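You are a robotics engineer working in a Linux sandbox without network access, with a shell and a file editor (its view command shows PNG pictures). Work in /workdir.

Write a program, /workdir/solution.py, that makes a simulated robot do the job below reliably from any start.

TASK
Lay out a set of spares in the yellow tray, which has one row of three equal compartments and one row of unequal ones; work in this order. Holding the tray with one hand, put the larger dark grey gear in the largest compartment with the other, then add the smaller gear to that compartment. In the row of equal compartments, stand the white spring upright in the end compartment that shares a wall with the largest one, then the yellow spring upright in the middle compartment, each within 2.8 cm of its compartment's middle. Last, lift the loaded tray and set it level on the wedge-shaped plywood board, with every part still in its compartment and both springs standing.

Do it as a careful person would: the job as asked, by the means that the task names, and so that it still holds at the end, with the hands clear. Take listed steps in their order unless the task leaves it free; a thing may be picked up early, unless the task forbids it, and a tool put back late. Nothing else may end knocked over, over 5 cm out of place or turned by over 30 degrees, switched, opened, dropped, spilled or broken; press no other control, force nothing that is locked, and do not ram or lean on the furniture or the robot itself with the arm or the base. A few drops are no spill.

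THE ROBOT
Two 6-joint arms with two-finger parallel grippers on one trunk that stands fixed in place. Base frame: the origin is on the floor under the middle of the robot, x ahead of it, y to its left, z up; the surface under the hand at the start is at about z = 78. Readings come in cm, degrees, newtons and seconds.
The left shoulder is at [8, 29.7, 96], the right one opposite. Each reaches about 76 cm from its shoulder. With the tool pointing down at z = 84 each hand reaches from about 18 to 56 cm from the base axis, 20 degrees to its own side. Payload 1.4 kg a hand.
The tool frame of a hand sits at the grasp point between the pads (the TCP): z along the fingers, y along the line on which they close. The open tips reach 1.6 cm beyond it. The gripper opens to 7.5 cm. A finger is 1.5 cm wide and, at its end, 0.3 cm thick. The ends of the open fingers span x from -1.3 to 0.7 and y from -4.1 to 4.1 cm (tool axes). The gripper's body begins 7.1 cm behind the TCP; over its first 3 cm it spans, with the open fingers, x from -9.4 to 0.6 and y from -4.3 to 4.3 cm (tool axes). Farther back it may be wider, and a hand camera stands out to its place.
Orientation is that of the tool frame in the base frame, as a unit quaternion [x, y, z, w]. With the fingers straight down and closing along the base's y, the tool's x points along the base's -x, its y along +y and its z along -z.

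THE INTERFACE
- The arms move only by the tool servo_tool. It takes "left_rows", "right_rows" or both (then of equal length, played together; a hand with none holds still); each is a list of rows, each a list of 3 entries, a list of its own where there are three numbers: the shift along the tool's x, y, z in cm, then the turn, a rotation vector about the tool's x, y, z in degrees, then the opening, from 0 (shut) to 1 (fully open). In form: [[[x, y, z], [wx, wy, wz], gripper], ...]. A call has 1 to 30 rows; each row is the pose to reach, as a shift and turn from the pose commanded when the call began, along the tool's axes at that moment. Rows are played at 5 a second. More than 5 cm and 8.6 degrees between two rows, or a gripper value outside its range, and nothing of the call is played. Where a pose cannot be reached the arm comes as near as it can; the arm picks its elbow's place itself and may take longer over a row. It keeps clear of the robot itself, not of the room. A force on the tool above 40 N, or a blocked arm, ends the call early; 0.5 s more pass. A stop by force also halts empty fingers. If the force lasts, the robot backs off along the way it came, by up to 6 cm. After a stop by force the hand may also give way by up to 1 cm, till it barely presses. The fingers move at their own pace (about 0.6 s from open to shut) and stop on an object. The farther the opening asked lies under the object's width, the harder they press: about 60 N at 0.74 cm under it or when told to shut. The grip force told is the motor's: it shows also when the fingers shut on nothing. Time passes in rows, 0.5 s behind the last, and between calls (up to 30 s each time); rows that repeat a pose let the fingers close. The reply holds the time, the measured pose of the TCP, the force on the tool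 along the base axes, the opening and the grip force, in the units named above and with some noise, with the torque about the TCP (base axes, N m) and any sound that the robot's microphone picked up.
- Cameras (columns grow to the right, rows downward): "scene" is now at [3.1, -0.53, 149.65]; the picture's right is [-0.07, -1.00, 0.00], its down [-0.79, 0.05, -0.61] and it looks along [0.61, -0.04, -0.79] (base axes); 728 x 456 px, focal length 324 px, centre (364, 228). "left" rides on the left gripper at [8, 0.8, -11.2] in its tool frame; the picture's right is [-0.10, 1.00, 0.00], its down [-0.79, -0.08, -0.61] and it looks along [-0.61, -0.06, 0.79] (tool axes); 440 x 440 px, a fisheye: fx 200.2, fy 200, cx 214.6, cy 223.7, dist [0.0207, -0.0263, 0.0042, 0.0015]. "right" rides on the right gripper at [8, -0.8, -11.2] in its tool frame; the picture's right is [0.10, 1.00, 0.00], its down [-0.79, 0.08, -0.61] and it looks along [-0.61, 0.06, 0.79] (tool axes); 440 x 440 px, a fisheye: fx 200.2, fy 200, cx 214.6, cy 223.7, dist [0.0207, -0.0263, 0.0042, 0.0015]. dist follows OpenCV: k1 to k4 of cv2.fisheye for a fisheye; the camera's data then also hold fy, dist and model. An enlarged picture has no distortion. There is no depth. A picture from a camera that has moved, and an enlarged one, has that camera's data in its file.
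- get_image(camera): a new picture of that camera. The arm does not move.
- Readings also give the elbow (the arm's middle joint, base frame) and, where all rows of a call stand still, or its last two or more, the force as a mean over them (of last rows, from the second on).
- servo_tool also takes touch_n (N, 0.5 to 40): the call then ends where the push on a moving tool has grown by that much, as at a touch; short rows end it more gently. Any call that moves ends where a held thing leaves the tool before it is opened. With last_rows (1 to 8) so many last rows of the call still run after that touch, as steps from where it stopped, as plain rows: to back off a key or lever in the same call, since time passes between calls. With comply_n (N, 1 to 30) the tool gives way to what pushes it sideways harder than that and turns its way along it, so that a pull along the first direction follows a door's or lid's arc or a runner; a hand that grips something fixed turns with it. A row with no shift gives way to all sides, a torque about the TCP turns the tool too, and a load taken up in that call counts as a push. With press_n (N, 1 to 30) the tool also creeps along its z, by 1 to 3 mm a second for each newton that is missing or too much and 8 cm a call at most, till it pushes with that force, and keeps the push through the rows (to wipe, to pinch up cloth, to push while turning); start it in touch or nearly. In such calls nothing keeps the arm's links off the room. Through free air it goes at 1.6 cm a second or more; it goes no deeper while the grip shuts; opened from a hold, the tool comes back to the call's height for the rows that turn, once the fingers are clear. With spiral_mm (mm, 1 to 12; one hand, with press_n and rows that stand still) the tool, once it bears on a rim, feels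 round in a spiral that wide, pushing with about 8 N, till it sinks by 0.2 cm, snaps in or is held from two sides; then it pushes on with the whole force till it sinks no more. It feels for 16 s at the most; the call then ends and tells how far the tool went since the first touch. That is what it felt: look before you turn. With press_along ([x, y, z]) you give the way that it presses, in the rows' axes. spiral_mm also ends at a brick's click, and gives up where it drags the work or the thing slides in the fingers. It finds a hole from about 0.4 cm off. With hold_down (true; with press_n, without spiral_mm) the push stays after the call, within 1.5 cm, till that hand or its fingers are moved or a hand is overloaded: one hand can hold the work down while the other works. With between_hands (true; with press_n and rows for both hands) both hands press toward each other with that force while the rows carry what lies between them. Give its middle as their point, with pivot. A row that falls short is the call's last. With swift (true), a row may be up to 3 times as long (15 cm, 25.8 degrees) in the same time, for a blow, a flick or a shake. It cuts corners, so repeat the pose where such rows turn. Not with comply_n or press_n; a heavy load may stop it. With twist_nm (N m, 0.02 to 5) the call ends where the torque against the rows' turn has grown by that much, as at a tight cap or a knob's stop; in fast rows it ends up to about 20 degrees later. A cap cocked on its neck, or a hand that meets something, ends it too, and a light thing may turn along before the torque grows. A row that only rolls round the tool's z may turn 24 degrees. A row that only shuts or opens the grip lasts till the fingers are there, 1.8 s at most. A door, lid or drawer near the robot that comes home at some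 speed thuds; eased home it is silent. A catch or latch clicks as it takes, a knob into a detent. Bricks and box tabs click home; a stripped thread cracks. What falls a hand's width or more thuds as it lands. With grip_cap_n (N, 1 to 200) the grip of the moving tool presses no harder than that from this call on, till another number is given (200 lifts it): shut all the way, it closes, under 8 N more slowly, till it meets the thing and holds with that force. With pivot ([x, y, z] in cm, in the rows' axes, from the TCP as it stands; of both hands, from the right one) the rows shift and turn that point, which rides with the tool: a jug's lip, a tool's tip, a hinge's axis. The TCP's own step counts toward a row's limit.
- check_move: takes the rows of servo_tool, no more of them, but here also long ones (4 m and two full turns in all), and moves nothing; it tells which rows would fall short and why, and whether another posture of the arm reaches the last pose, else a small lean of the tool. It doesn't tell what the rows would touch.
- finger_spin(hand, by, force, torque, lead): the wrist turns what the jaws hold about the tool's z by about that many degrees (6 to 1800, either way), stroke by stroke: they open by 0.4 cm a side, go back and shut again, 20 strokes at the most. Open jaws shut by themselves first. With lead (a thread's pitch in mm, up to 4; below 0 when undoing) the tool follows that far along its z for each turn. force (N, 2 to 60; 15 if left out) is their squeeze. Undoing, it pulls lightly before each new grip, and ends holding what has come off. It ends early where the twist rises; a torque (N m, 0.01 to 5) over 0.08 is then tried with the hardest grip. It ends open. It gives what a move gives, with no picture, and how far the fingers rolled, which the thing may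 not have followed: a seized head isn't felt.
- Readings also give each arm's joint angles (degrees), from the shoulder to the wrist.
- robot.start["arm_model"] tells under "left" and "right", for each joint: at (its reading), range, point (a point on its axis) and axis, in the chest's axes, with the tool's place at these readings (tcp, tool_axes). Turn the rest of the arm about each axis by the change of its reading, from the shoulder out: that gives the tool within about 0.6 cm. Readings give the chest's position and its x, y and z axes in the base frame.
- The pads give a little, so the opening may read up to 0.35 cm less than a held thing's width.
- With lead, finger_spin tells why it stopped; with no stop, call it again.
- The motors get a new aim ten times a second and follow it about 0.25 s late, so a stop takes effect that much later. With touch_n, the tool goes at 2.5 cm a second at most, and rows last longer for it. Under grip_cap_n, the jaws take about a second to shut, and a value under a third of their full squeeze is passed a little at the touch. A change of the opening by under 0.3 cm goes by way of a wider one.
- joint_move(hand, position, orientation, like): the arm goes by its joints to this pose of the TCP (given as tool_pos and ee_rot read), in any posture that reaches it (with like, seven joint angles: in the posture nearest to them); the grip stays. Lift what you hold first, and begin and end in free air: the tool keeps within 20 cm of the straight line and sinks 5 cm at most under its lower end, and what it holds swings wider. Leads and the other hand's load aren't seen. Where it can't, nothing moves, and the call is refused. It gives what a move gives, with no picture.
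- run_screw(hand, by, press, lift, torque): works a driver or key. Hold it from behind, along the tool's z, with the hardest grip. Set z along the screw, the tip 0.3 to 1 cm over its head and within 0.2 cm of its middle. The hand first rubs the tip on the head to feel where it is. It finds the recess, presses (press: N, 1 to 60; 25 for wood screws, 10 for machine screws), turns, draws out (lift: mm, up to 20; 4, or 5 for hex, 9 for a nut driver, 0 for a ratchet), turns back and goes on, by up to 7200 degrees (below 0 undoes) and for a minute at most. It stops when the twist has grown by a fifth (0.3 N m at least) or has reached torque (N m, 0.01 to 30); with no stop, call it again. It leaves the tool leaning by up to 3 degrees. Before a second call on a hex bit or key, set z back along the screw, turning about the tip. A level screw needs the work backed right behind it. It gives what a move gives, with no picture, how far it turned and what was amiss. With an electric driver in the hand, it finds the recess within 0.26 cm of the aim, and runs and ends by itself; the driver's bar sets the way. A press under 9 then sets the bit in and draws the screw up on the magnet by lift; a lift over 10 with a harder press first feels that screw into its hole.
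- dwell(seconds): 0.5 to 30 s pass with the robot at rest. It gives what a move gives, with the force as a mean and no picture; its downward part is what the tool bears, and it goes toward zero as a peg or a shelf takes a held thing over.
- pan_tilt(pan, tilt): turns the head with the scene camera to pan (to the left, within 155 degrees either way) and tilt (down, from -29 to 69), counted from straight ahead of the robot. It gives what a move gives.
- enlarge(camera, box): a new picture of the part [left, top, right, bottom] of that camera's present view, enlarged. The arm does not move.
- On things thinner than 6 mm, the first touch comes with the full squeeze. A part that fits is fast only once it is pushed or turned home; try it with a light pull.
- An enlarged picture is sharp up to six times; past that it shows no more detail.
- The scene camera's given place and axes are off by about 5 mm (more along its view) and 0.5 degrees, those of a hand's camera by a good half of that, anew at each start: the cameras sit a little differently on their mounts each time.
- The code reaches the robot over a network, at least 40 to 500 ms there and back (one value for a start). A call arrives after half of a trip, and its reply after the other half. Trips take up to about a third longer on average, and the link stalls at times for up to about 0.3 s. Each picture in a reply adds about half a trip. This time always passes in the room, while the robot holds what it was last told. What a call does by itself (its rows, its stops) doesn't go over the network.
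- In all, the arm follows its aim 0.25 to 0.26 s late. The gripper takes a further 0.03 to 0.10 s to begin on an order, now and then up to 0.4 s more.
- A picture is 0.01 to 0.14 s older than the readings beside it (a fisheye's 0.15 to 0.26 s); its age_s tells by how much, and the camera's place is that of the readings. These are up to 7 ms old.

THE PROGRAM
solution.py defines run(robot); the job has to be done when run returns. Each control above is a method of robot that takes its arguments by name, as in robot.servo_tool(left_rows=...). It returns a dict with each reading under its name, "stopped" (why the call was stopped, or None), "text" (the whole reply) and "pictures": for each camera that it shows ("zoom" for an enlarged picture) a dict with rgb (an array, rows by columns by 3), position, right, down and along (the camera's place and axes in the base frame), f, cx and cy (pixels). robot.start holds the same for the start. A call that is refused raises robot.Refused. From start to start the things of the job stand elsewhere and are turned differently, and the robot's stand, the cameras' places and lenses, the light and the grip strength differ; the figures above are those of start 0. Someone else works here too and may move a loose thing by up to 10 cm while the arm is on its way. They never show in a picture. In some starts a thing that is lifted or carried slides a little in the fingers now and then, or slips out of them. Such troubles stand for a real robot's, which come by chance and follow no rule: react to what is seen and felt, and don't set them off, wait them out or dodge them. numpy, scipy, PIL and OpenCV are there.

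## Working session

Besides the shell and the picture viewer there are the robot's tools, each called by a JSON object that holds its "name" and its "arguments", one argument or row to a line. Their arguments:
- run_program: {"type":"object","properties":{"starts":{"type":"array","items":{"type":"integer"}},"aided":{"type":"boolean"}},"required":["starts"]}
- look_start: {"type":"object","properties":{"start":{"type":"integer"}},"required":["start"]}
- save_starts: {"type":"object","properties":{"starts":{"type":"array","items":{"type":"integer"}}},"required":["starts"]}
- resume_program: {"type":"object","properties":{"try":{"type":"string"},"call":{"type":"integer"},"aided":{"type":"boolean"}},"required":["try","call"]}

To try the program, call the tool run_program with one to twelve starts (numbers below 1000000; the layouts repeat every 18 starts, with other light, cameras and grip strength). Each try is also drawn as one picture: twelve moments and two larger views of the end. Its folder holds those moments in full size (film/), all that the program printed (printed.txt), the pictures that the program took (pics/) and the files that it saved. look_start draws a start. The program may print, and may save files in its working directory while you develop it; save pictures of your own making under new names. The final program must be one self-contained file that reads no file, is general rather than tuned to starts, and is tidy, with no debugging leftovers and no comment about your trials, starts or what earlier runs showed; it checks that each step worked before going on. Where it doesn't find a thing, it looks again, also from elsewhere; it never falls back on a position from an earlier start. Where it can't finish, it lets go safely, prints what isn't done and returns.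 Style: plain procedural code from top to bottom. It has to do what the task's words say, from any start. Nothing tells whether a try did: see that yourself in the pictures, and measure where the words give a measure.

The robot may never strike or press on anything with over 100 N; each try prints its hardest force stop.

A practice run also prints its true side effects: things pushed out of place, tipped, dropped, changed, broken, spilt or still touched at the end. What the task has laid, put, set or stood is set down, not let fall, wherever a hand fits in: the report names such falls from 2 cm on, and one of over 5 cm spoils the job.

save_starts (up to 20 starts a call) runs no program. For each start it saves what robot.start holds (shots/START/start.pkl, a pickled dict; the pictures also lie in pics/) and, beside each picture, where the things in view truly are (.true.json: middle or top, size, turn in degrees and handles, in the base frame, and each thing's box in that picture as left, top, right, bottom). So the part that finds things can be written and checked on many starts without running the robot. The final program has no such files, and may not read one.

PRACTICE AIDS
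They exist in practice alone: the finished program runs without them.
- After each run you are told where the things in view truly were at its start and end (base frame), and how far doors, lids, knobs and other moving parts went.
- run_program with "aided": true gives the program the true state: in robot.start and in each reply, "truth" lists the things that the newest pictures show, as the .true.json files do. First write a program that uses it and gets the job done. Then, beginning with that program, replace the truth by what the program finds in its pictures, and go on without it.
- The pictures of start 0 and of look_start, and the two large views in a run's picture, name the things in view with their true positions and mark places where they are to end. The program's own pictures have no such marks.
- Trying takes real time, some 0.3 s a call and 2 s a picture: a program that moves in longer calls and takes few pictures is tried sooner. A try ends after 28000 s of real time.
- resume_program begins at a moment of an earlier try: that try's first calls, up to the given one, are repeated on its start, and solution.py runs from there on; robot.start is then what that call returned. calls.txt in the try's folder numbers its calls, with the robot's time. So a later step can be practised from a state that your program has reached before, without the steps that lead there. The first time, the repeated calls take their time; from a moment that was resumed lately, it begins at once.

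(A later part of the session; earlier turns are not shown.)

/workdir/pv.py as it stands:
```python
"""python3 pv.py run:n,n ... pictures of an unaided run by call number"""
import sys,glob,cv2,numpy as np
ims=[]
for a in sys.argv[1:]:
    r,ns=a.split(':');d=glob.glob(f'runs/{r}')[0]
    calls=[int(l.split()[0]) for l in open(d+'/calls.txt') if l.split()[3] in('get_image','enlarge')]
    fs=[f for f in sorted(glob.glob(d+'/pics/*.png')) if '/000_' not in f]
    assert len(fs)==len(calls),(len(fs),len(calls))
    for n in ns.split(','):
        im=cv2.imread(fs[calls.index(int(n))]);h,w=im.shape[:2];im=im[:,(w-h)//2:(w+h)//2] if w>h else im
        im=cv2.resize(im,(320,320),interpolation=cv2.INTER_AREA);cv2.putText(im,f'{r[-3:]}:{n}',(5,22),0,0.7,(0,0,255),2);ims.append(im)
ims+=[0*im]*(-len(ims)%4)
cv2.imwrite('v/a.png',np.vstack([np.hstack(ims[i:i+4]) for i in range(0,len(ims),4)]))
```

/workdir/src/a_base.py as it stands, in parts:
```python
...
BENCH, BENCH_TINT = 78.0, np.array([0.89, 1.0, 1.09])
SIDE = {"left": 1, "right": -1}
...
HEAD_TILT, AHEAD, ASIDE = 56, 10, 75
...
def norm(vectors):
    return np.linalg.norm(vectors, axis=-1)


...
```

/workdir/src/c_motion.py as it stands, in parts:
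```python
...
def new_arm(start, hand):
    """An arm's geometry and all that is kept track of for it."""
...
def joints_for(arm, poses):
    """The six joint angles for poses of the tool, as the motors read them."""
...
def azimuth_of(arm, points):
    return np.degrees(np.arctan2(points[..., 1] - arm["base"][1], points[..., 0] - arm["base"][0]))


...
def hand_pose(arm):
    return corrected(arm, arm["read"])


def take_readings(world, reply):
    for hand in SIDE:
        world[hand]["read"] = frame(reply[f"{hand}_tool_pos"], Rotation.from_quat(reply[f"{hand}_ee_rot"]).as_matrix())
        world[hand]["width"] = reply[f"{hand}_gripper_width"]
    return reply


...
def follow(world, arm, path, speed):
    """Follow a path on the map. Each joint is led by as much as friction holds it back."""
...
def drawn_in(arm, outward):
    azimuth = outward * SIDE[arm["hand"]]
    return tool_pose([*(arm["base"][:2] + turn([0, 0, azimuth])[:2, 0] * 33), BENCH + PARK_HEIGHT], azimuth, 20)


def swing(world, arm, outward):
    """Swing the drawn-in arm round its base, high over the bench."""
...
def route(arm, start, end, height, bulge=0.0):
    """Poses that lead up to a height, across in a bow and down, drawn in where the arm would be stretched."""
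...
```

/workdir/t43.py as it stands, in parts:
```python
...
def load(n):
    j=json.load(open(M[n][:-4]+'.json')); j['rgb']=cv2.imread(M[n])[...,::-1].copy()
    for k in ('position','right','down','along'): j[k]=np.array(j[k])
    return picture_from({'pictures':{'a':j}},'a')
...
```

```bash
cd /workdir && python3 pv.py 046_start700025:327,330,332,334,336,338 && cat > solution.py <<'E'
def run(robot):
    s=robot.start
    print(s['text'])
    r=robot.dwell(seconds=1)
    print(r['text'])
E
cat src/z_debug.py; sed -n 40,110p src/a_base.py
```

```text
# ---- debug shim (practice only)
import pickle as _pickle, traceback as _tb, time as _time, copy as _copy
_LOG = []
_NOW = dict(t=0, n=0, truth={})
def _slim(x, depth=0):
    if isinstance(x, dict):
        if 'robot' in x: return 'W'
        if 'lengths' in x: return x['hand']
        if 'rgb' in x: return ('pic', x.get('n'))
        return {k: _slim(v) for k, v in x.items()}
    if isinstance(x, (list, tuple)): return [_slim(v) for v in x] if len(x) < 40 else 'long'
    if isinstance(x, np.ndarray): return x.copy() if x.size < 200 else 'big'
    if callable(x): return 'fn'
    return x
class _Spy:
    def __init__(self, robot):
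        self._r = robot; self.start = robot.start; self.Refused = robot.Refused
        _LOG.append(dict(k='start', r={k: v for k, v in robot.start.items() if k != 'pictures'}))
    def __getattr__(self, name):
        def call(**kw):
            r = getattr(self._r, name)(**kw)
            _NOW['n'] += 1; _NOW['t'] = r.get('time_s', _NOW['t'])
            for p in (r.get('pictures') or {}).values(): p['n'] = _NOW['n']
            _LOG.append(dict(k='call', name=name, kw=kw, r=_copy.deepcopy(r), n=_NOW['n'], t=_NOW['t']))
            r.pop('truth', None)
            return r
        return call
def _state(w):
    s = {k: _copy.deepcopy(w.get(k)) for k in ('tray', 'parts', 'board', 'edge', 'head_fix', 'gains')}
    for h in SIDE:
        if h in w and 'read' in w[h]: s[h] = _copy.deepcopy(w[h])
    return s
def _spy_on(name):
    f = globals()[name]
    def g(*a, **kw):
        w = a[0] if a and isinstance(a[0], dict) and 'robot' in a[0] else None
        if w is not None: _NOW['world'] = w
        _LOG.append(dict(k='in', name=name, a=_slim(a), kw=_slim(kw), n=_NOW['n'], t=_NOW['t'], state=_state(w) if w else None))
        t0 = _time.process_time()
        try:
            r = f(*a, **kw)
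        except Exception as e:
            _LOG.append(dict(k='err', name=name, e=repr(e), n=_NOW['n'], t=_NOW['t'])); raise
        _LOG.append(dict(k='out', name=name, a=_slim(a), r=_slim(r), n=_NOW['n'], t=_NOW['t'], cpu=_time.process_time() - t0, state=_state(w) if w else None,
                         pose=r['pose'].copy() if isinstance(r, dict) and 'rgb' in r else None))
        return r
    globals()[name] = g
for _n, _f in list(globals().items()):
    if callable(_f) and getattr(_f, '__code__', None) and not _n.startswith('_') and _n not in ('take_readings', 'play', 'follow', 'room', 'other_arm', 'floor_under', 'load_of', 'pose_costs', 'plan_route', 'jaw_width', 'put_tray', 'on_board', 'in_place', 'cell_spots', 'missing_parts', 'clear_view', 'hand_picture') and (
            _f.__code__.co_varnames[:1] == ('world',) or _n in ('register', 'fit_part', 'fit_tray', 'fingertip_offset', 'find_tray', 'find_board')):
        _spy_on(_n)
_run = run
def run(robot):
    try:
        _run(_Spy(robot))
    except Exception:
        print(_tb.format_exc()[-900:])
    finally:
        w = _NOW.get('world', {})
        _LOG.append(dict(k='end', world={k: v for k, v in w.items() if k != 'robot'}))
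        _pickle.dump(_LOG, open('log.pkl', 'wb'))
LOADED_MIDDLE = np.array([1.8, -1.0, 0.0])
BOARD_THICKNESS = 0.8
CLUTTER_HEIGHT, SEARCH_DEPTH, FREE_DEPTH = 3.0, 34.0, 41.0
HEAD_TILT, AHEAD, ASIDE = 56, 10, 75
TIP_BOX = [140, 160, 290, 310]
ARM_GAP, TRAY_MOVE_COST, ROUNDS = 1.2, 0.4, 10

# rings: (radius, height over the middle) of the circles that bound a part; cell: its compartment.
SPRING = dict(radius=1.05, height=4.5, rings=((1.05, -2.25), (1.05, 2.25)))
PARTS = {
    "larger gear": dict(radius=1.33, height=1.5, rings=((1.33, -0.75), (1.33, -0.1), (0.65, 0.75)), cell=CELLS[0]),
    "smaller gear": dict(radius=0.94, height=1.5, rings=((0.94, -0.75), (0.94, -0.1), (0.65, 0.75)), cell=CELLS[0]),
    "white spring": dict(SPRING, cell=CELLS[3]),
    "yellow spring": dict(SPRING, cell=CELLS[4]),
}
GEARS = ("larger gear", "smaller gear")
SPRINGS = ("white spring", "yellow spring")
# How a fallen part may rest: its lean, the range of headings that look different, and how far such a fit is trusted.
GEAR_FALLS = [(120, 360, 0.82), (180, 1, 0.82)]
SPRING_FALLS, AGAINST_A_WALL = [(90, 180, 0.82)], [(32, 360, 0.72), (48, 360, 0.72)]

# A finger in the tool's axes: z, x of its slanted edge, x of its straight edge, thickness.
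FINGER = np.array([(1.6, -0.6, 0.6, 0.3), (0.0, -1.6, 0.6, 0.6), (-2.0, -3.4, 0.6, 1.3),
                   (-4.2, -5.4, 0.6, 1.9), (-5.8, -9.4, 0.6, 2.3)])
# Balls (x, y, z, radius) round a hand, in the tool's axes, and round the wrist, in those of the arm's last link.
HAND_BALLS = np.array([(-0.5, 0, -0.5, 2.2), (-2, 0, -4, 3), (-7, 3, -8, 2.7), (-7, -3, -8, 2.7), (-2.3, 2.3, -8, 2.7),
                       (-2.3, -2.3, -8, 2.7), (-4.4, 0, -12.5, 3.6), (8.6, 0, -12, 2), (3.5, 0, -12, 1.5)])
HAND_CAMERA, HAND_VIEW = np.array([8.0, 0.0, -11.2]), np.array([-0.61, 0.0, 0.79])
WRIST_BALLS = np.array([(0, 0, 0, 4.2), (-5.3, 0, 0, 4.2), (0, 0, -7.4, 5.8), (3.5, 0, -10, 4.6), (9, 0, -14, 4.2)])
FOREARM_BALLS = np.array([(0.25, 4.0), (0.5, 4.0), (0.75, 4.0), (1.0, 4.5)])  # share of the way to the elbow, radius


class Mishap(Exception):
    """A step went wrong; it may work after another look."""


class Unseen(Mishap):
    """Something was not found."""


class Misjudged(Mishap):
    """Seen from nearby, a part lies otherwise than was planned for."""


# ---------------------------------------------------------------- geometry

def turn(vectors):
    shape = np.shape(vectors)
    return Rotation.from_rotvec(np.reshape(vectors, (-1, 3)), degrees=True).as_matrix().reshape(*shape, 3)


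def turn_vector(matrix):
    return Rotation.from_matrix(matrix).as_rotvec(degrees=True)


def wrap(angle):
    return (angle + 180) % 360 - 180


def norm(vectors):
    return np.linalg.norm(vectors, axis=-1)


def frame(position, rotation=np.eye(3)):
    pose = np.eye(4)
    pose[:3, :3], pose[:3, 3] = rotation, position
    return pose


def level_frame(x, y, yaw, z=BENCH):
    c, s = np.cos(np.radians(yaw)), np.sin(np.radians(yaw))
```

View /workdir/v/a.png

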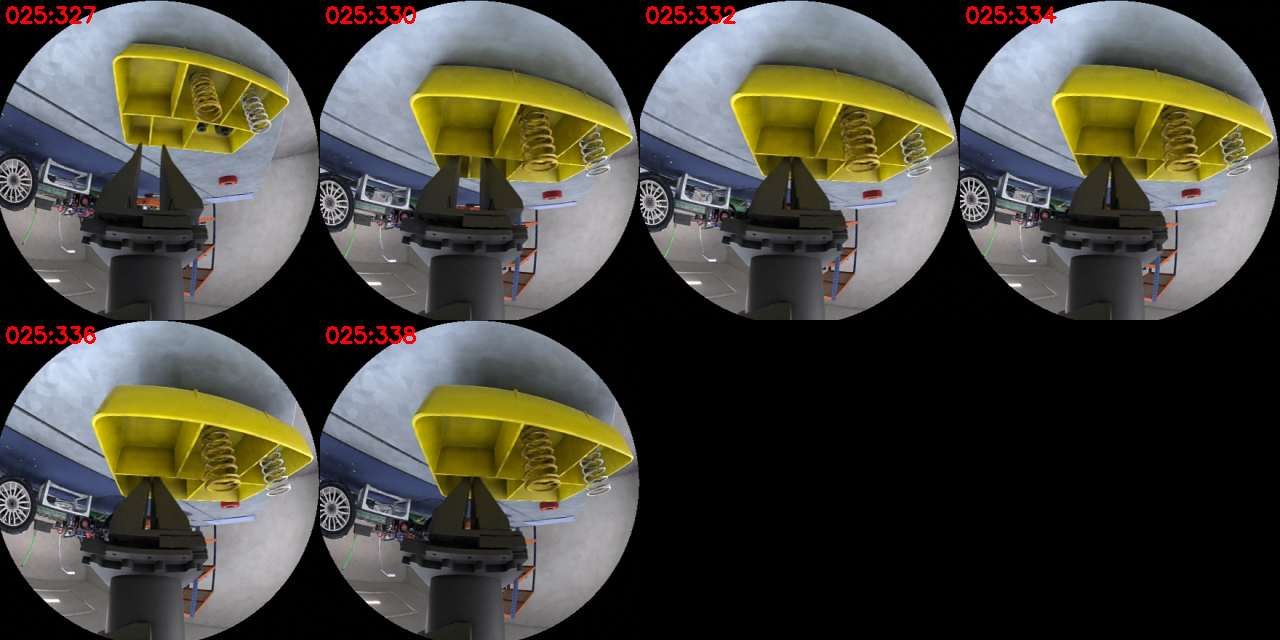

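{"name": "resume_program", "arguments": {
  "try": "046_start700025",
  "call": 339,
  "aided": true
}}

```text
start 700025: the program ran to its end; ended at 676 s after 1 calls; force stops 1, the hardest at 40 N; side effects: parts tray is still touched; picture: runs/047_start700025/film.png
truly, at the start (base frame, cm): pinion gear middle [51.0, -15.0, 78.7], turned -90.0 degrees; parts tray middle [53.8, -2.5, 79.5], turned 22.0 degrees; parts tray large compartment top [58.6, -4.1, 78.2], turned 22.0 degrees; pinion gear middle [62.4, 36.0, 78.7], turned 128.0 degrees; shock spring middle [54.9, 13.2, 80.2], turned -54.0 degrees; parts tray top [53.8, -2.5, 78.4], turned 22.0 degrees; shock spring middle [46.8, 27.0, 80.2], turned 51.0 degrees; plywood offcut middle [58.0, -34.5, 78.4], turned 158.0 degrees; insulating tape middle [56.0, 35.3, 78.9], turned -90.0 degrees
truly, at the end (base frame, cm): pinion gear middle [51.0, 4.3, 79.5], turned -89.0 degrees; parts tray middle [53.1, -1.1, 80.0], turned 141.0 degrees; parts tray large compartment top [52.0, 3.8, 78.5], turned 141.0 degrees; pinion gear middle [53.7, 2.0, 79.5], turned 84.0 degrees; shock spring middle [47.2, -0.3, 81.4], turned -64.0 degrees; parts tray top [53.0, -1.2, 78.9], turned 141.0 degrees; shock spring middle [51.5, -4.0, 81.3], turned 30.0 degrees; plywood offcut middle [58.0, -34.5, 78.4], turned 158.0 degrees; plastic shaving middle [83.1, -17.5, 78.4], turned -112.0 degrees; rear left wheel nut middle [85.0, -12.6, 88.0], turned -90.0 degrees; rear left wheel hub middle [86.2, -12.6, 88.0], turned to 0.0 degrees (shut 0.0, open 360.0); rear left wheel middle [87.2, -12.6, 88.0], turned -90.0 degrees; rear left tyre warmer middle [87.1, -12.6, 87.9], turned -90.0 degrees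; front left wheel nut middle [85.0, 20.4, 88.0], turned -90.0 degrees; black battery plug middle [93.9, 4.6, 88.8], turned -90.0 degrees; pit mat middle [95.1, 3.0, 78.1], turned -90.0 degrees
truly, parts that move: front left steering knuckle turns from -18 (shut) to 18 (open) degrees: 0 at the start, 0 to 0 on the way, 0 at the end; motor fan rotor turns from 0 (shut) to 360 (open) degrees: 0 at the start, 0 to 0 on the way, 0 at the end; rear left body pad turns from -12 (shut) to 12 (open) degrees: -0 at the start, -0 to -0 on the way, -0 at the end; left battery strap turns from 0 (shut) to 100 (open) degrees: -0 at the start, -0 to -0 on the way, -0 at the end; rear left wheel hub turns from 0 (shut) to 360 (open) degrees: 0 at the start, 0 to 0 on the way, 0 at the end
time_s: 673.8
left_tool_pos: [14.67, 61.96, 98.2]
left_ee_rot: [-0.599, 0.781, 0.108, 0.141]
left_ft_force: [-0.6, -0.1, -0.2]
left_wrist_torque: [-0.04, 0.0, -0.04]
left_gripper_width: 3.2
left_finger_force: 0.0
left_joint angles: [-74.8, 3.4, 0.0, 100.6, 55.5, 90.1, 0.1]
left_elbow: [6.89, 33.41, 122.41]
right_tool_pos: [59.13, -0.75, 81.95]
right_ee_rot: [-0.385, 0.883, 0.111, 0.246]
right_ft_force: [12.0, 5.9, -0.1]
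right_wrist_torque: [-0.06, -0.09, 0.0]
right_gripper_width: 0.11
right_finger_force: 57.1
right_joint angles: [27.2, 73.0, 0.0, 28.1, 49.2, 79.4, -17.1]
right_elbow: [30.2, -17.63, 103.7]
right joints allow a turn about the tool's z of: [140.0, -100.0]
chest position: [0.0, -0.02, 95.99]
chest axes: [[1.0, 0.0, 0.0], [0.0, 1.0, 0.0], [0.0, 0.0, 1.0]]
head pan, tilt: [0.1, 56.0]
stops so far: 1, the hardest at 40 N
stopped in row 1 (right hand): the force on the tool passed its limit at 40 N (the readings are from after the stop); the commanded pose is now the measured one
time_s: 675.7
left_tool_pos: [14.67, 61.96, 98.2]
left_ee_rot: [-0.599, 0.781, 0.108, 0.141]
left_ft_force: [0.7, 0.5, -0.3]
left_mean force: [0.16, -0.29, -0.01]
left_wrist_torque: [0.0, -0.01, -0.03]
left_gripper_width: 3.2
left_finger_force: 0.1
left_joint angles: [-74.8, 3.4, 0.0, 100.6, 55.5, 90.0, 0.1]
left_elbow: [6.91, 33.51, 122.41]
right_tool_pos: [59.2, -0.68, 81.89]
right_ee_rot: [-0.385, 0.882, 0.111, 0.247]
right_ft_force: [8.4, 4.4, -2.1]
right_mean force: [9.16, 4.76, -1.18]
right_wrist_torque: [-0.02, -0.06, 0.02]
right_gripper_width: 0.11
right_finger_force: 57.0
right_joint angles: [27.2, 73.0, 0.0, 28.4, 48.9, 79.4, -17.1]
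right_elbow: [30.2, -17.63, 103.7]
chest position: [0.0, -0.02, 95.99]
chest axes: [[1.0, 0.0, 0.0], [0.0, 1.0, 0.0], [0.0, 0.0, 1.0]]
head pan, tilt: [0.1, 56.0]
stops so far: 1, the hardest at 40 N
```

```bash
cd /workdir; cat src/a_base.py src/b_vision.py src/c_motion.py > solution.py; cat >> solution.py <<'E'
def run(robot):
    world=dict(robot=robot); world.update({h:new_arm(robot.start,h) for h in SIDE}) if 'arm_model' in robot.start else None
    r=take_readings(world,robot.dwell(seconds=0.5)); arm=world['right']; arm['opening']=0
    print(r['right_ft_force'],r['right_joint angles'])
    def radial(d,speed,**kw):
        p=arm['read']; az=np.radians(azimuth_of(arm,p[:3,3])); v=np.array([np.cos(az),np.sin(az),0])*d
        n=int(abs(d)/speed*5)+1
        rows=[[(v@p[:3,:3]*k/n).tolist(),[0,0,0],0] for k in range(1,n+1)]
        r=take_readings(world,robot.servo_tool(right_rows=rows,**kw))
        print(d,speed,'F',r['right_ft_force'],round(norm(np.array(r['right_ft_force'])),1),'j',r['right_joint angles'][1:5],(r['stopped'] or '')[:90])
    radial(-1,0.3); radial(1,0.3); radial(-1,0.6); radial(1,0.6); radial(-1.5,1.2); radial(1.5,1.2); radial(-2,2.4); radial(2,2.4); radial(-3,5); radial(3,1)
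E
```

```text
(no output)
```

{"name": "resume_program", "arguments": {
  "try": "046_start700025",
  "call": 338,
  "aided": true
}}

```text
start 700025: the program ran to its end; ended at 702 s after 11 calls; force stops 1, the hardest at 40 N; side effects: parts tray is still touched; picture: runs/048_start700025/film.png
truly, at the start (base frame, cm): pinion gear middle [51.0, -15.0, 78.7], turned -90.0 degrees; parts tray middle [53.8, -2.5, 79.5], turned 22.0 degrees; parts tray large compartment top [58.6, -4.1, 78.2], turned 22.0 degrees; pinion gear middle [62.4, 36.0, 78.7], turned 128.0 degrees; shock spring middle [54.9, 13.2, 80.2], turned -54.0 degrees; parts tray top [53.8, -2.5, 78.4], turned 22.0 degrees; shock spring middle [46.8, 27.0, 80.2], turned 51.0 degrees; plywood offcut middle [58.0, -34.5, 78.4], turned 158.0 degrees; insulating tape middle [56.0, 35.3, 78.9], turned -90.0 degrees
truly, at the end (base frame, cm): pinion gear middle [50.7, 4.1, 80.1], turned -89.0 degrees; parts tray middle [52.8, -1.3, 80.6], turned 141.0 degrees; parts tray large compartment top [51.7, 3.5, 79.1], turned 141.0 degrees; pinion gear middle [53.4, 1.8, 80.0], turned 84.0 degrees; shock spring middle [46.9, -0.5, 82.0], turned -64.0 degrees; parts tray top [52.7, -1.4, 79.4], turned 141.0 degrees; shock spring middle [51.3, -4.2, 81.9], turned 30.0 degrees; plywood offcut middle [58.0, -34.5, 78.4], turned 158.0 degrees; dry grass stalk middle [79.7, -19.8, 78.4], turned -112.0 degrees; plastic shaving middle [83.1, -17.5, 78.4], turned -112.0 degrees; rear left wheel nut middle [85.0, -12.6, 88.0], turned -90.0 degrees; rear left wheel hub middle [86.2, -12.6, 88.0], turned to 0.0 degrees (shut 0.0, open 360.0); rear left wheel middle [87.2, -12.6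, 88.0], turned -90.0 degrees; rear left tyre warmer middle [87.1, -12.6, 87.9], turned -90.0 degrees; front left wheel nut middle [85.0, 20.4, 88.0], turned -90.0 degrees; black battery plug middle [93.9, 4.6, 88.8], turned -90.0 degrees
truly, parts that move: front left steering knuckle turns from -18 (shut) to 18 (open) degrees: 0 at the start, 0 to 0 on the way, 0 at the end; motor fan rotor turns from 0 (shut) to 360 (open) degrees: 0 at the start, 0 to 0 on the way, 0 at the end; rear left body pad turns from -12 (shut) to 12 (open) degrees: -0 at the start, -0 to -0 on the way, -0 at the end; left battery strap turns from 0 (shut) to 100 (open) degrees: -0 at the start, -0 to -0 on the way, -0 at the end; rear left wheel hub turns from 0 (shut) to 360 (open) degrees: 0 at the start, 0 to 0 on the way, 0 at the end
[11.7, 5.9, -0.2] [27.2, 73.0, 0.0, 28.1, 49.2, 79.4, -17.1]
-1 0.3 F [13.7, 7.1, -2.6] 15.6 j [66.9, 0.0, 40.6, 42.8] 
1 0.3 F [-13.8, -6.3, -2.4] 15.4 j [71.0, 0.0, 30.6, 48.2] 
-1 0.6 F [8.7, 5.3, -2.2] 10.4 j [67.3, 0.0, 39.8, 43.4] 
1 0.6 F [-11.1, -6.9, -1.2] 13.1 j [70.8, 0.0, 30.6, 48.1] 
-1.5 1.2 F [12.2, 6.2, -1.4] 13.8 j [64.6, 0.0, 44.9, 41.3] 
1.5 1.2 F [-11.4, -6.1, -1.5] 13.0 j [70.3, 0.0, 31.9, 47.3] 
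-2 2.4 F [10.9, 5.7, -1.5] 12.4 j [62.8, 0.0, 48.4, 39.7] 
2 2.4 F [-10.9, -5.3, 0.8] 12.1 j [70.1, 0.0, 29.4, 47.2] 
-3 5 F [13.5, 7.6, -2.0] 15.6 j [60.3, 0.0, 53.9, 37.9] 
3 1 F [-11.7, -5.9, -2.3] 13.3 j [70.6, 0.0, 30.8, 48.1]
```

```bash
cd /workdir && cat src/a_base.py src/b_vision.py src/c_motion.py > solution.py; cat >> solution.py <<'E'
def show(r):
    print(r['time_s'],r['right_tool_pos'],'F',r['right_ft_force'],r.get('right_mean force'),'j',r['right_joint angles'],r['right_gripper_width'],r.get('stops so far'),(r.get('stopped') or '')[:90])
def run(robot):
    print([k for k in robot.start])
    print(robot.start['text'][-400:])
    for i in range(4):
        show(robot.dwell(seconds=0.5))
E
```

```text
(no output)
```

{"name": "resume_program", "arguments": {
  "try": "046_start700025",
  "call": 337,
  "aided": true
}}

```text
start 700025: the program ran to its end; ended at 678 s after 4 calls; force stops 1, the hardest at 40 N; side effects: parts tray is still touched; picture: runs/049_start700025/film.png
truly, at the start (base frame, cm): pinion gear middle [51.0, -15.0, 78.7], turned -90.0 degrees; parts tray middle [53.8, -2.5, 79.5], turned 22.0 degrees; parts tray large compartment top [58.6, -4.1, 78.2], turned 22.0 degrees; pinion gear middle [62.4, 36.0, 78.7], turned 128.0 degrees; shock spring middle [54.9, 13.2, 80.2], turned -54.0 degrees; parts tray top [53.8, -2.5, 78.4], turned 22.0 degrees; shock spring middle [46.8, 27.0, 80.2], turned 51.0 degrees; plywood offcut middle [58.0, -34.5, 78.4], turned 158.0 degrees; insulating tape middle [56.0, 35.3, 78.9], turned -90.0 degrees
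truly, at the end (base frame, cm): pinion gear middle [51.0, 4.3, 79.5], turned -89.0 degrees; parts tray middle [53.1, -1.1, 80.0], turned 141.0 degrees; parts tray large compartment top [52.0, 3.7, 78.6], turned 141.0 degrees; pinion gear middle [53.7, 2.0, 79.5], turned 84.0 degrees; shock spring middle [47.2, -0.3, 81.4], turned -64.0 degrees; parts tray top [53.0, -1.2, 78.9], turned 141.0 degrees; shock spring middle [51.5, -4.1, 81.3], turned 30.0 degrees; plywood offcut middle [58.0, -34.5, 78.4], turned 158.0 degrees; plastic shaving middle [83.1, -17.5, 78.4], turned -112.0 degrees; rear left wheel nut middle [85.0, -12.6, 88.0], turned -90.0 degrees; rear left wheel hub middle [86.2, -12.6, 88.0], turned to 0.0 degrees (shut 0.0, open 360.0); rear left wheel middle [87.2, -12.6, 88.0], turned -90.0 degrees; rear left tyre warmer middle [87.1, -12.6, 87.9], turned -90.0 degrees; front left wheel nut middle [85.0, 20.4, 88.0], turned -90.0 degrees; black battery plug middle [93.9, 4.6, 88.8], turned -90.0 degrees; pit mat middle [95.1, 3.0, 78.1], turned -90.0 degrees
truly, parts that move: front left steering knuckle turns from -18 (shut) to 18 (open) degrees: 0 at the start, 0 to 0 on the way, 0 at the end; motor fan rotor turns from 0 (shut) to 360 (open) degrees: 0 at the start, 0 to 0 on the way, 0 at the end; rear left body pad turns from -12 (shut) to 12 (open) degrees: -0 at the start, -0 to -0 on the way, -0 at the end; left battery strap turns from 0 (shut) to 100 (open) degrees: -0 at the start, -0 to -0 on the way, -0 at the end; rear left wheel hub turns from 0 (shut) to 360 (open) degrees: 0 at the start, 0 to 0 on the way, 0 at the end
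['stopped', 'text', 'time_s', 'left_tool_pos', 'left_ee_rot', 'left_ft_force', 'left_mean force', 'left_wrist_torque', 'left_gripper_width', 'left_finger_force', 'left_joint angles', 'left_elbow', 'right_tool_pos', 'right_ee_rot', 'right_ft_force', 'right_mean force', 'right_wrist_torque', 'right_gripper_width', 'right_finger_force', 'right_joint angles', 'right_elbow', "right joints allow a turn about the tool's z of", 'chest position', 'chest axes', 'head pan, tilt', 'truth', 'pictures', 'arm_model']
5, -4.31, -2.82]
right_wrist_torque: [-0.04, -0.18, 0.01]
right_gripper_width: 0.11
right_finger_force: 56.8
right_joint angles: [27.1, 70.8, 0.0, 27.6, 48.2, 79.2, -16.8]
right_elbow: [30.01, -17.71, 104.7]
right joints allow a turn about the tool's z of: [130.0, -100.0]
chest position: [0.0, -0.02, 95.99]
chest axes: [[1.0, 0.0, 0.0], [0.0, 1.0, 0.0], [0.0, 0.0, 1.0]]
head pan, tilt: [0.1, 56.0]
673.8 [59.15, -0.74, 81.93] F [11.7, 5.9, -0.2] [-14.69, -6.71, -2.7] j [27.2, 73.0, 0.0, 28.1, 49.2, 79.4, -17.1] 0.11 1, the hardest at 40 N stopped (right hand): the force on the tool passed its limit at 40 N (the readings are fro
675.2 [59.19, -0.68, 81.86] F [8.6, 3.6, -1.4] [9.73, 4.86, -1.12] j [27.2, 73.0, 0.0, 28.4, 48.9, 79.4, -17.1] 0.11 1, the hardest at 40 N 
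676.5 [59.18, -0.68, 81.87] F [8.6, 3.6, -1.9] [8.41, 4.19, -1.39] j [27.2, 73.0, 0.0, 28.4, 48.9, 79.4, -17.1] 0.11 1, the hardest at 40 N 
677.8 [59.18, -0.69, 81.87] F [8.3, 4.0, -1.6] [8.18, 4.16, -1.47] j [27.2, 73.0, 0.0, 28.4, 48.9, 79.4, -17.1] 0.11 1, the hardest at 40 N
```

```bash
cd /workdir && cat src/a_base.py src/b_vision.py src/c_motion.py > solution.py; cat >> solution.py <<'E'
def run(robot):
    world=dict(robot=robot); world.update({h:new_arm(robot.start,h) for h in SIDE})
    take_readings(world,robot.dwell(seconds=0.5))
    print(robot.start['arm_model']['right']['range'])
    for h in SIDE:
        arm=world[h]
        follow(world,arm,route(arm,hand_pose(arm),drawn_in(arm,AHEAD),15),16)
        swing(world,arm,AHEAD)
        out=[]
        for bend in (45,36,32,29,27,25,23,20,16):
            p=drawn_in(arm,AHEAD); p[2,3]=BENCH+12; az=np.radians(AHEAD*SIDE[h])
            while joints_for(arm,p)[2]>bend: p[:2,3]+=0.02*np.array([np.cos(az),np.sin(az)])
            try: follow(world,arm,[hand_pose(arm),p],4); m=''
            except Mishap as e: m='STOPmove'
            r=take_readings(world,robot.dwell(seconds=1))
            out.append(f"{bend}:{r[h+'_joint angles'][3]} {norm(np.array(r[h+'_mean force'])):.0f}N{m}{'STOPdwell' if r['stopped'] else ''}")
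            if 'STOP' in out[-1]: break
        print(h,' | '.join(out))
        try: follow(world,arm,[hand_pose(arm),drawn_in(arm,AHEAD)],10)
        except Mishap as e: print('back',e)
E
```

```text
(no output)
```

{"name": "run_program", "arguments": {
  "starts": [700025,700024,700023],
  "aided": true
}}

```text
start 700025: the program ran to its end; ended at 87 s after 37 calls; force stops 1, the hardest at 40 N; side effects: none; picture: runs/050_start700025/film.png
truly, at the start (base frame, cm): pinion gear middle [51.0, -15.0, 78.7], turned -90.0 degrees; parts tray middle [53.8, -2.5, 79.5], turned 22.0 degrees; parts tray large compartment top [58.6, -4.1, 78.2], turned 22.0 degrees; pinion gear middle [62.4, 36.0, 78.7], turned 128.0 degrees; shock spring middle [54.9, 13.2, 80.2], turned -54.0 degrees; parts tray top [53.8, -2.5, 78.4], turned 22.0 degrees; shock spring middle [46.8, 27.0, 80.2], turned 51.0 degrees; plywood offcut middle [58.0, -34.5, 78.4], turned 158.0 degrees; insulating tape middle [56.0, 35.3, 78.9], turned -90.0 degrees
truly, at the end (base frame, cm): pinion gear middle [51.0, -15.0, 78.7], turned -90.0 degrees; parts tray middle [53.8, -2.5, 79.5], turned 22.0 degrees; parts tray large compartment top [58.6, -4.1, 78.2], turned 22.0 degrees; pinion gear middle [62.4, 36.0, 78.7], turned 128.0 degrees; shock spring middle [54.9, 13.2, 80.2], turned -54.0 degrees; parts tray top [53.8, -2.5, 78.4], turned 22.0 degrees; shock spring middle [46.8, 27.0, 80.2], turned 51.0 degrees; plywood offcut middle [58.0, -34.5, 78.4], turned 158.0 degrees; insulating tape middle [56.0, 35.3, 78.9], turned -90.0 degrees
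truly, parts that move: front left steering knuckle turns from -18 (shut) to 18 (open) degrees: 0 at the start, 0 to 0 on the way, 0 at the end; motor fan rotor turns from 0 (shut) to 360 (open) degrees: 0 at the start, 0 to 0 on the way, 0 at the end; rear left body pad turns from -12 (shut) to 12 (open) degrees: -0 at the start, -0 to -0 on the way, -0 at the end
[[-148.0, 173.0], [-88.0, 118.0], [0.0, 0.0], [2.0, 175.0], [-88.0, 88.0], [2.0, 178.0], [-118.0, 118.0]]
left 45:45.4 8N | 36:37.3 8N | 32:32.1 4N | 29:24.1 6N | 27:28.6 2N | 25:17.5 2N | 23:24.8 2N | 20:24.1 4N | 16:18.5 1N
right 45:45.2 9N | 36:36.5 8N | 32:30.9 11N | 29:29.7 5N | 27:29.2 32N | 25:26.8 10NSTOPmove

start 700024: the program ran to its end; ended at 89 s after 43 calls; force stops 0; side effects: none; picture: runs/050_start700024/film.png
truly, at the start (base frame, cm): pinion gear middle [39.4, -0.5, 78.7], turned -77.0 degrees; parts tray middle [45.8, 14.6, 79.5], turned 52.0 degrees; parts tray large compartment top [50.7, 15.7, 78.2], turned 52.0 degrees; pinion gear middle [44.9, 38.0, 78.7], turned 27.0 degrees; shock spring middle [60.8, 19.8, 80.2], turned -148.0 degrees; parts tray top [45.8, 14.6, 78.4], turned 52.0 degrees; shock spring middle [57.4, 32.4, 80.2], turned -112.0 degrees; plywood offcut middle [49.0, -24.1, 78.4], turned 152.0 degrees; insulating tape middle [51.0, 46.3, 78.9], turned -90.0 degrees
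truly, at the end (base frame, cm): pinion gear middle [39.4, -0.5, 78.7], turned -77.0 degrees; parts tray middle [45.8, 14.6, 79.5], turned 52.0 degrees; parts tray large compartment top [50.7, 15.7, 78.2], turned 52.0 degrees; pinion gear middle [44.9, 38.0, 78.7], turned 27.0 degrees; shock spring middle [60.8, 19.8, 80.2], turned -148.0 degrees; parts tray top [45.8, 14.6, 78.4], turned 52.0 degrees; shock spring middle [57.4, 32.4, 80.2], turned -112.0 degrees; plywood offcut middle [49.0, -24.1, 78.4], turned 152.0 degrees; insulating tape middle [51.0, 46.3, 78.9], turned -90.0 degrees; hex driver middle [80.3, -42.0, 79.2], turned -2.0 degrees; hex driver middle [80.0, -45.2, 79.2], turned 1.0 degrees; hex driver middle [79.7, -48.4, 79.2], turned 4.0 degrees
truly, parts that move: front left steering knuckle turns from -18 (shut) to 18 (open) degrees: 0 at the start, 0 to 0 on the way, 0 at the end; motor fan rotor turns from 0 (shut) to 360 (open) degrees: 0 at the start, 0 to 0 on the way, 0 at the end; rear left body pad turns from -12 (shut) to 12 (open) degrees: -0 at the start, -0 to -0 on the way, -0 at the end
[[-148.0, 173.0], [-88.0, 118.0], [0.0, 0.0], [2.0, 175.0], [-88.0, 88.0], [2.0, 178.0], [-118.0, 118.0]]
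left 45:44.4 8N | 36:37.4 8N | 32:32.6 8N | 29:28.8 1N | 27:25.5 6N | 25:25.5 1N | 23:23.7 5N | 20:24.3 2N | 16:17.1 1N
right 45:44.7 8N | 36:35.3 7N | 32:34.0 7N | 29:30.3 7N | 27:22.7 1N | 25:29.0 1N | 23:23.2 1N | 20:20.4 1N | 16:23.1 1N

start 700023: the program ran to its end; ended at 94 s after 43 calls; force stops 0; side effects: none; picture: runs/050_start700023/film.png
truly, at the start (base frame, cm): pinion gear middle [49.8, -26.7, 78.7], turned -73.0 degrees; parts tray middle [53.7, -9.1, 79.5], turned -117.0 degrees; parts tray large compartment top [49.1, -11.1, 78.2], turned -117.0 degrees; pinion gear middle [59.8, 11.5, 78.7], turned 72.0 degrees; shock spring middle [56.8, 20.8, 80.2], turned 149.0 degrees; parts tray top [53.7, -9.1, 78.4], turned -117.0 degrees; shock spring middle [52.8, 13.3, 80.2], turned 124.0 degrees; plywood offcut middle [55.9, -45.8, 78.4], turned 155.0 degrees; insulating tape middle [51.0, 30.6, 78.9], turned -90.0 degrees
truly, at the end (base frame, cm): pinion gear middle [49.8, -26.7, 78.7], turned -73.0 degrees; parts tray middle [53.7, -9.1, 79.5], turned -117.0 degrees; parts tray large compartment top [49.1, -11.1, 78.2], turned -117.0 degrees; pinion gear middle [59.8, 11.5, 78.7], turned 72.0 degrees; shock spring middle [56.8, 20.8, 80.2], turned 149.0 degrees; parts tray top [53.7, -9.1, 78.4], turned -117.0 degrees; shock spring middle [52.8, 13.3, 80.2], turned 124.0 degrees; plywood offcut middle [55.9, -45.8, 78.4], turned 155.0 degrees; insulating tape middle [51.0, 30.6, 78.9], turned -90.0 degrees; hex driver middle [80.0, -40.2, 79.2], turned 1.0 degrees; hex driver middle [80.3, -37.0, 79.2], turned -2.0 degrees; hex driver middle [79.7, -43.4, 79.2], turned 4.0 degrees
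truly, parts that move: motor fan rotor turns from 0 (shut) to 360 (open) degrees: 0 at the start, 0 to 0 on the way, 0 at the end; rear left body pad turns from -12 (shut) to 12 (open) degrees: -0 at the start, -0 to -0 on the way, -0 at the end
[[-148.0, 173.0], [-88.0, 118.0], [0.0, 0.0], [2.0, 175.0], [-88.0, 88.0], [2.0, 178.0], [-118.0, 118.0]]
left 45:45.0 7N | 36:35.5 4N | 32:32.1 7N | 29:27.8 5N | 27:25.2 5N | 25:26.6 1N | 23:22.7 4N | 20:19.3 1N | 16:24.3 2N
right 45:45.0 7N | 36:35.7 5N | 32:30.9 4N | 29:30.8 2N | 27:26.5 1N | 25:26.0 4N | 23:24.8 1N | 20:19.9 2N | 16:17.2 5N
```

```bash
cd /workdir && cat src/a_base.py src/b_vision.py src/c_motion.py > solution.py; cat >> solution.py <<'E'
def run(robot):
    world=dict(robot=robot); world.update({h:new_arm(robot.start,h) for h in SIDE})
    take_readings(world,robot.dwell(seconds=0.5))
    for h,az0 in (('right',10),('right',-15),('left',10)):
        arm=world[h]
        follow(world,arm,route(arm,hand_pose(arm),drawn_in(arm,az0),15),16)
        p=drawn_in(arm,az0); p[2,3]=BENCH+12; az=np.radians(az0*SIDE[h]); v=np.array([np.cos(az),np.sin(az),0])
        while joints_for(arm,p)[2]>40: p[:3,3]+=0.02*v
        follow(world,arm,[hand_pose(arm),p],8)
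        for k in range(9):
            r=take_readings(world,robot.servo_tool(**{h+'_rows':[[(0.3*v@p[:3,:3]).tolist(),[0,0,0],1]]*4}))
            print(h,k,r[h+'_joint angles'][1:5],round(norm(arm['read'][:2,3]-arm['base'][:2])),r[h+'_tool_pos'],r[h+'_ft_force'],r.get(h+'_mean force'),r[h+'_wrist_torque'],(r['stopped'] or '')[:20])
        try: follow(world,arm,[hand_pose(arm),drawn_in(arm,AHEAD)],10)
        except Mishap as e: print('back',e)
E
```

```text
(no output)
```

{"name": "run_program", "arguments": {
  "starts": [700025],
  "aided": true
}}

```text
start 700025: the program ran to its end; ended at 88 s after 38 calls; force stops 8, the hardest at 40 N; side effects: none; picture: runs/051_start700025/film.png
truly, at the start (base frame, cm): pinion gear middle [51.0, -15.0, 78.7], turned -90.0 degrees; parts tray middle [53.8, -2.5, 79.5], turned 22.0 degrees; parts tray large compartment top [58.6, -4.1, 78.2], turned 22.0 degrees; pinion gear middle [62.4, 36.0, 78.7], turned 128.0 degrees; shock spring middle [54.9, 13.2, 80.2], turned -54.0 degrees; parts tray top [53.8, -2.5, 78.4], turned 22.0 degrees; shock spring middle [46.8, 27.0, 80.2], turned 51.0 degrees; plywood offcut middle [58.0, -34.5, 78.4], turned 158.0 degrees; insulating tape middle [56.0, 35.3, 78.9], turned -90.0 degrees
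truly, at the end (base frame, cm): pinion gear middle [51.0, -15.0, 78.7], turned -90.0 degrees; parts tray middle [53.8, -2.5, 79.5], turned 22.0 degrees; parts tray large compartment top [58.6, -4.1, 78.2], turned 22.0 degrees; pinion gear middle [62.4, 36.0, 78.7], turned 128.0 degrees; shock spring middle [54.9, 13.2, 80.2], turned -54.0 degrees; parts tray top [53.8, -2.5, 78.4], turned 22.0 degrees; shock spring middle [46.8, 27.0, 80.2], turned 51.0 degrees; plywood offcut middle [58.3, -43.6, 78.4], turned 158.0 degrees; insulating tape middle [56.0, 35.3, 78.9], turned -90.0 degrees
truly, parts that move: rear left body pad turns from -12 (shut) to 12 (open) degrees: -0 at the start, -0 to -0 on the way, -0 at the end; front left steering knuckle turns from -18 (shut) to 18 (open) degrees: 0 at the start, 0 to 0 on the way, 0 at the end; motor fan rotor turns from 0 (shut) to 360 (open) degrees: 0 at the start, 0 to 0 on the way, 0 at the end
, 0.04, -0.01] stopped in row 2 (ri
right 8 [67.9, 0.0, 29.9, 70.8] 52 [57.18, -39.07, 84.14] [-34.8, 6.5, -7.5] [-18.76, 3.5, -2.64] [-0.05, -0.16, 0.03] 
back the right hand was stopped: stopped in row 2 (right hand): the force on the tool passed its limit at 40 N (the readings are from after the stop); the commanded pose is now the measured one
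right 0 [57.3, 0.0, 37.3, 64.7] 53 [57.74, -16.45, 90.24] [-10.6, -2.8, -3.3] [-11.89, -3.17, -2.48] [0.01, -0.09, -0.03] 
right 1 [58.9, 0.0, 34.1, 66.2] 54 [58.03, -16.33, 90.34] [-7.4, -1.8, -1.5] [-10.88, -2.84, -1.87] [0.02, -0.04, 0.0] 
right 2 [60.8, 0.0, 30.1, 68.3] 54 [58.29, -16.25, 90.49] [-12.0, -3.1, -2.4] [-11.63, -2.9, -2.32] [0.01, -0.07, 0.01] 
right 3 [62.8, 0.0, 28.4, 70.2] 54 [57.82, -16.38, 89.34] [-27.6, -6.8, -7.9] [-14.97, -3.73, -3.6] [0.01, -0.11, 0.0] 
right 4 [64.2, 0.0, 29.3, 70.5] 53 [57.27, -16.58, 87.66] [8.8, 2.8, 0.7] None [-0.03, 0.05, -0.02] stopped in row 2 (ri
right 5 [63.3, 0.0, 27.6, 71.3] 53 [57.61, -16.5, 89.24] [-16.9, -4.5, -3.7] [-14.06, -3.64, -3.05] [0.0, -0.06, 0.0] 
right 6 [65.8, 0.0, 28.2, 71.1] 53 [57.13, -16.58, 86.76] [6.4, 1.7, -0.6] None [0.02, -0.03, -0.02] stopped in row 2 (ri
right 7 [67.1, 0.0, 27.6, 71.0] 53 [57.16, -16.57, 85.9] [11.0, 2.7, -0.3] [-19.89, -5.35, -3.37] [-0.05, 0.02, -0.02] stopped in row 4 (ri
right 8 [68.0, 0.0, 27.9, 71.3] 53 [56.79, -16.67, 84.97] [-3.0, 0.0, -3.5] [-24.57, -6.26, -4.51] [0.03, -0.02, 0.0] stopped in row 4 (ri
left 0 [56.4, 0.0, 39.6, 63.8] 53 [58.39, 39.01, 90.0] [-7.7, -0.7, -2.3] [-9.41, -1.38, -1.98] [0.0, -0.04, 0.0] 
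left 1 [57.7, 0.0, 36.9, 65.1] 53 [58.67, 39.08, 90.04] [-7.7, -1.7, -1.1] [-9.54, -1.77, -1.76] [-0.04, -0.08, -0.02] 
left 2 [59.5, 0.0, 33.4, 66.8] 54 [58.97, 39.12, 90.07] [-7.5, -1.0, -1.5] [-9.31, -1.2, -1.72] [0.01, -0.09, -0.06] 
left 3 [61.9, 0.0, 28.7, 69.1] 54 [59.27, 39.16, 90.12] [-8.3, -0.8, -1.4] [-8.41, -1.43, -1.56] [-0.04, -0.09, -0.01] 
left 4 [65.2, 0.0, 22.4, 72.0] 54 [59.64, 39.23, 90.08] [-5.7, -0.8, -0.3] [-7.38, -1.16, -1.17] [0.03, -0.1, -0.02] 
left 5 [67.0, 0.0, 18.8, 73.7] 55 [59.8, 39.26, 90.04] [-3.2, -0.5, 0.9] [-3.58, -0.55, 0.13] [0.01, -0.07, -0.02] 
left 6 [67.0, 0.0, 18.8, 73.7] 55 [59.8, 39.26, 90.04] [-2.2, 0.9, -0.5] None [-0.01, -0.05, -0.01] 
left 7 [68.5, 0.0, 15.9, 75.2] 55 [59.82, 39.26, 90.02] [-0.6, -0.1, 0.9] [-2.38, -0.37, 0.73] [-0.01, 0.02, -0.03] 
left 8 [68.5, 0.0, 15.9, 75.2] 55 [59.82, 39.26, 90.01] [-0.7, 0.0, 0.3] None [-0.01, 0.03, -0.01]
```

```bash
cd /workdir && cat > t61.py <<'E'
import glob,pickle,numpy as np,os,re,sys
from multiprocessing import Pool
def f(p):
    try: L=pickle.load(open(p,'rb'))
    except Exception: return None
    out={}
    for h in('left','right'):
        J=np.array([e['r'][h+'_joint angles'] for e in L if isinstance(e,dict) and e.get('k')=='call' and h+'_joint angles' in e['r']])
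        if len(J): out[h]=(J.min(0),J.max(0))
    stops=[(e['n'],e['r']['stopped'][:70],e['r']['left_joint angles'] if 'left hand' in e['r']['stopped'] else e['r']['right_joint angles']) for e in L if isinstance(e,dict) and e.get('k')=='call' and e['r'].get('stopped') and 'left the tool' not in e['r']['stopped']]
    return p,out,stops
if __name__=='__main__':
    R=[r for r in Pool(4).map(f,sorted(glob.glob('runs/*/log.pkl'))) if r]
    best={}
    for p,o,s in R:
        st=re.search(r'start(\d+)',p).group(1)
        for h in o: 
            a=best.get((st,h),o[h]); best[st,h]=(np.minimum(a[0],o[h][0]),np.maximum(a[1],o[h][1]))
        for x in s[:2]: print(p,x)
    lo=np.array([v[0] for v in best.values()]);hi=np.array([v[1] for v in best.values()])
    print(len(lo),'arms; elbow min below',{t:int((lo[:,3]<t).sum()) for t in(24,26,28,30,32,35,40,45)})
    print('lo pct',np.percentile(lo,[0,5,25],axis=0).round(0));print('hi pct',np.percentile(hi,[100,95,75],axis=0).round(0))
E
timeout 550 python3 t61.py
cat src/a_base.py src/b_vision.py src/c_motion.py > solution.py; cat >> solution.py <<'E'
def run(robot):
    world=dict(robot=robot); world.update({h:new_arm(robot.start,h) for h in SIDE})
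    take_readings(world,robot.dwell(seconds=0.5))
    for h,az0 in (('right',10),('left',10)):
        arm=world[h]
        follow(world,arm,route(arm,hand_pose(arm),drawn_in(arm,az0),15),16)
        p=drawn_in(arm,az0); p[2,3]=BENCH+14; az=np.radians(az0*SIDE[h]); v=np.array([np.cos(az),np.sin(az),0])
        while joints_for(arm,p)[2]>40: p[:3,3]+=0.02*v
        follow(world,arm,[hand_pose(arm),p],8)
        out=[]
        for k in range(7):
            r=take_readings(world,robot.servo_tool(**{h+'_rows':[[(0.4*v@p[:3,:3]).tolist(),[0,0,0],1]]*3}))
            out.append(f"{r[h+'_joint angles'][3]:.0f}/{norm(np.array(r[h+'_ft_force'])):.0f}{'STOP' if r['stopped'] else ''}")
            if r['stopped']: break
        print(h,*out)
        try: follow(world,arm,[hand_pose(arm),drawn_in(arm,AHEAD)],10)
        except Mishap as e: print('back',str(e)[:40])
E
```

```text
runs/012_start11/log.pkl (163, 'stopped in row 19 (left hand): the arm was blocked (arm near the other', [42.5, 17.7, 0.0, 116.5, 5.8, 94.3, 6.7])
runs/012_start9/log.pkl (104, 'stopped in row 1 (left hand): the force on the tool passed its limit a', [7.3, 41.6, 0.0, 96.2, 2.8, 87.8, -2.7])
runs/017_start27/log.pkl (360, 'stopped in row 5 (right hand): the force on the tool passed its limit ', [7.3, 41.5, 0.0, 94.3, 35.8, 46.5, 93.4])
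runs/022_start31/log.pkl (146, 'stopped in row 1 (left hand): the force on the tool passed its limit a', [19.2, 72.2, 0.0, 26.1, 74.3, 90.5, -2.8])
124 arms; elbow min below {24: 10, 26: 10, 28: 11, 30: 12, 32: 14, 35: 20, 40: 40, 45: 62}
lo pct [[ -75.   -6.    0.   13.  -45.   36. -102.]
 [ -75.   -4.    0.   19.  -32.   49.  -87.]
 [ -75.   -0.    0.   38.  -10.   64.  -58.]]
hi pct [[ 58.  80.   0. 158.  91. 132. 118.]
 [ 53.  70.   0. 140.  87. 121.  91.]
 [ 47.  65.   0. 127.  83. 109.  60.]]
```

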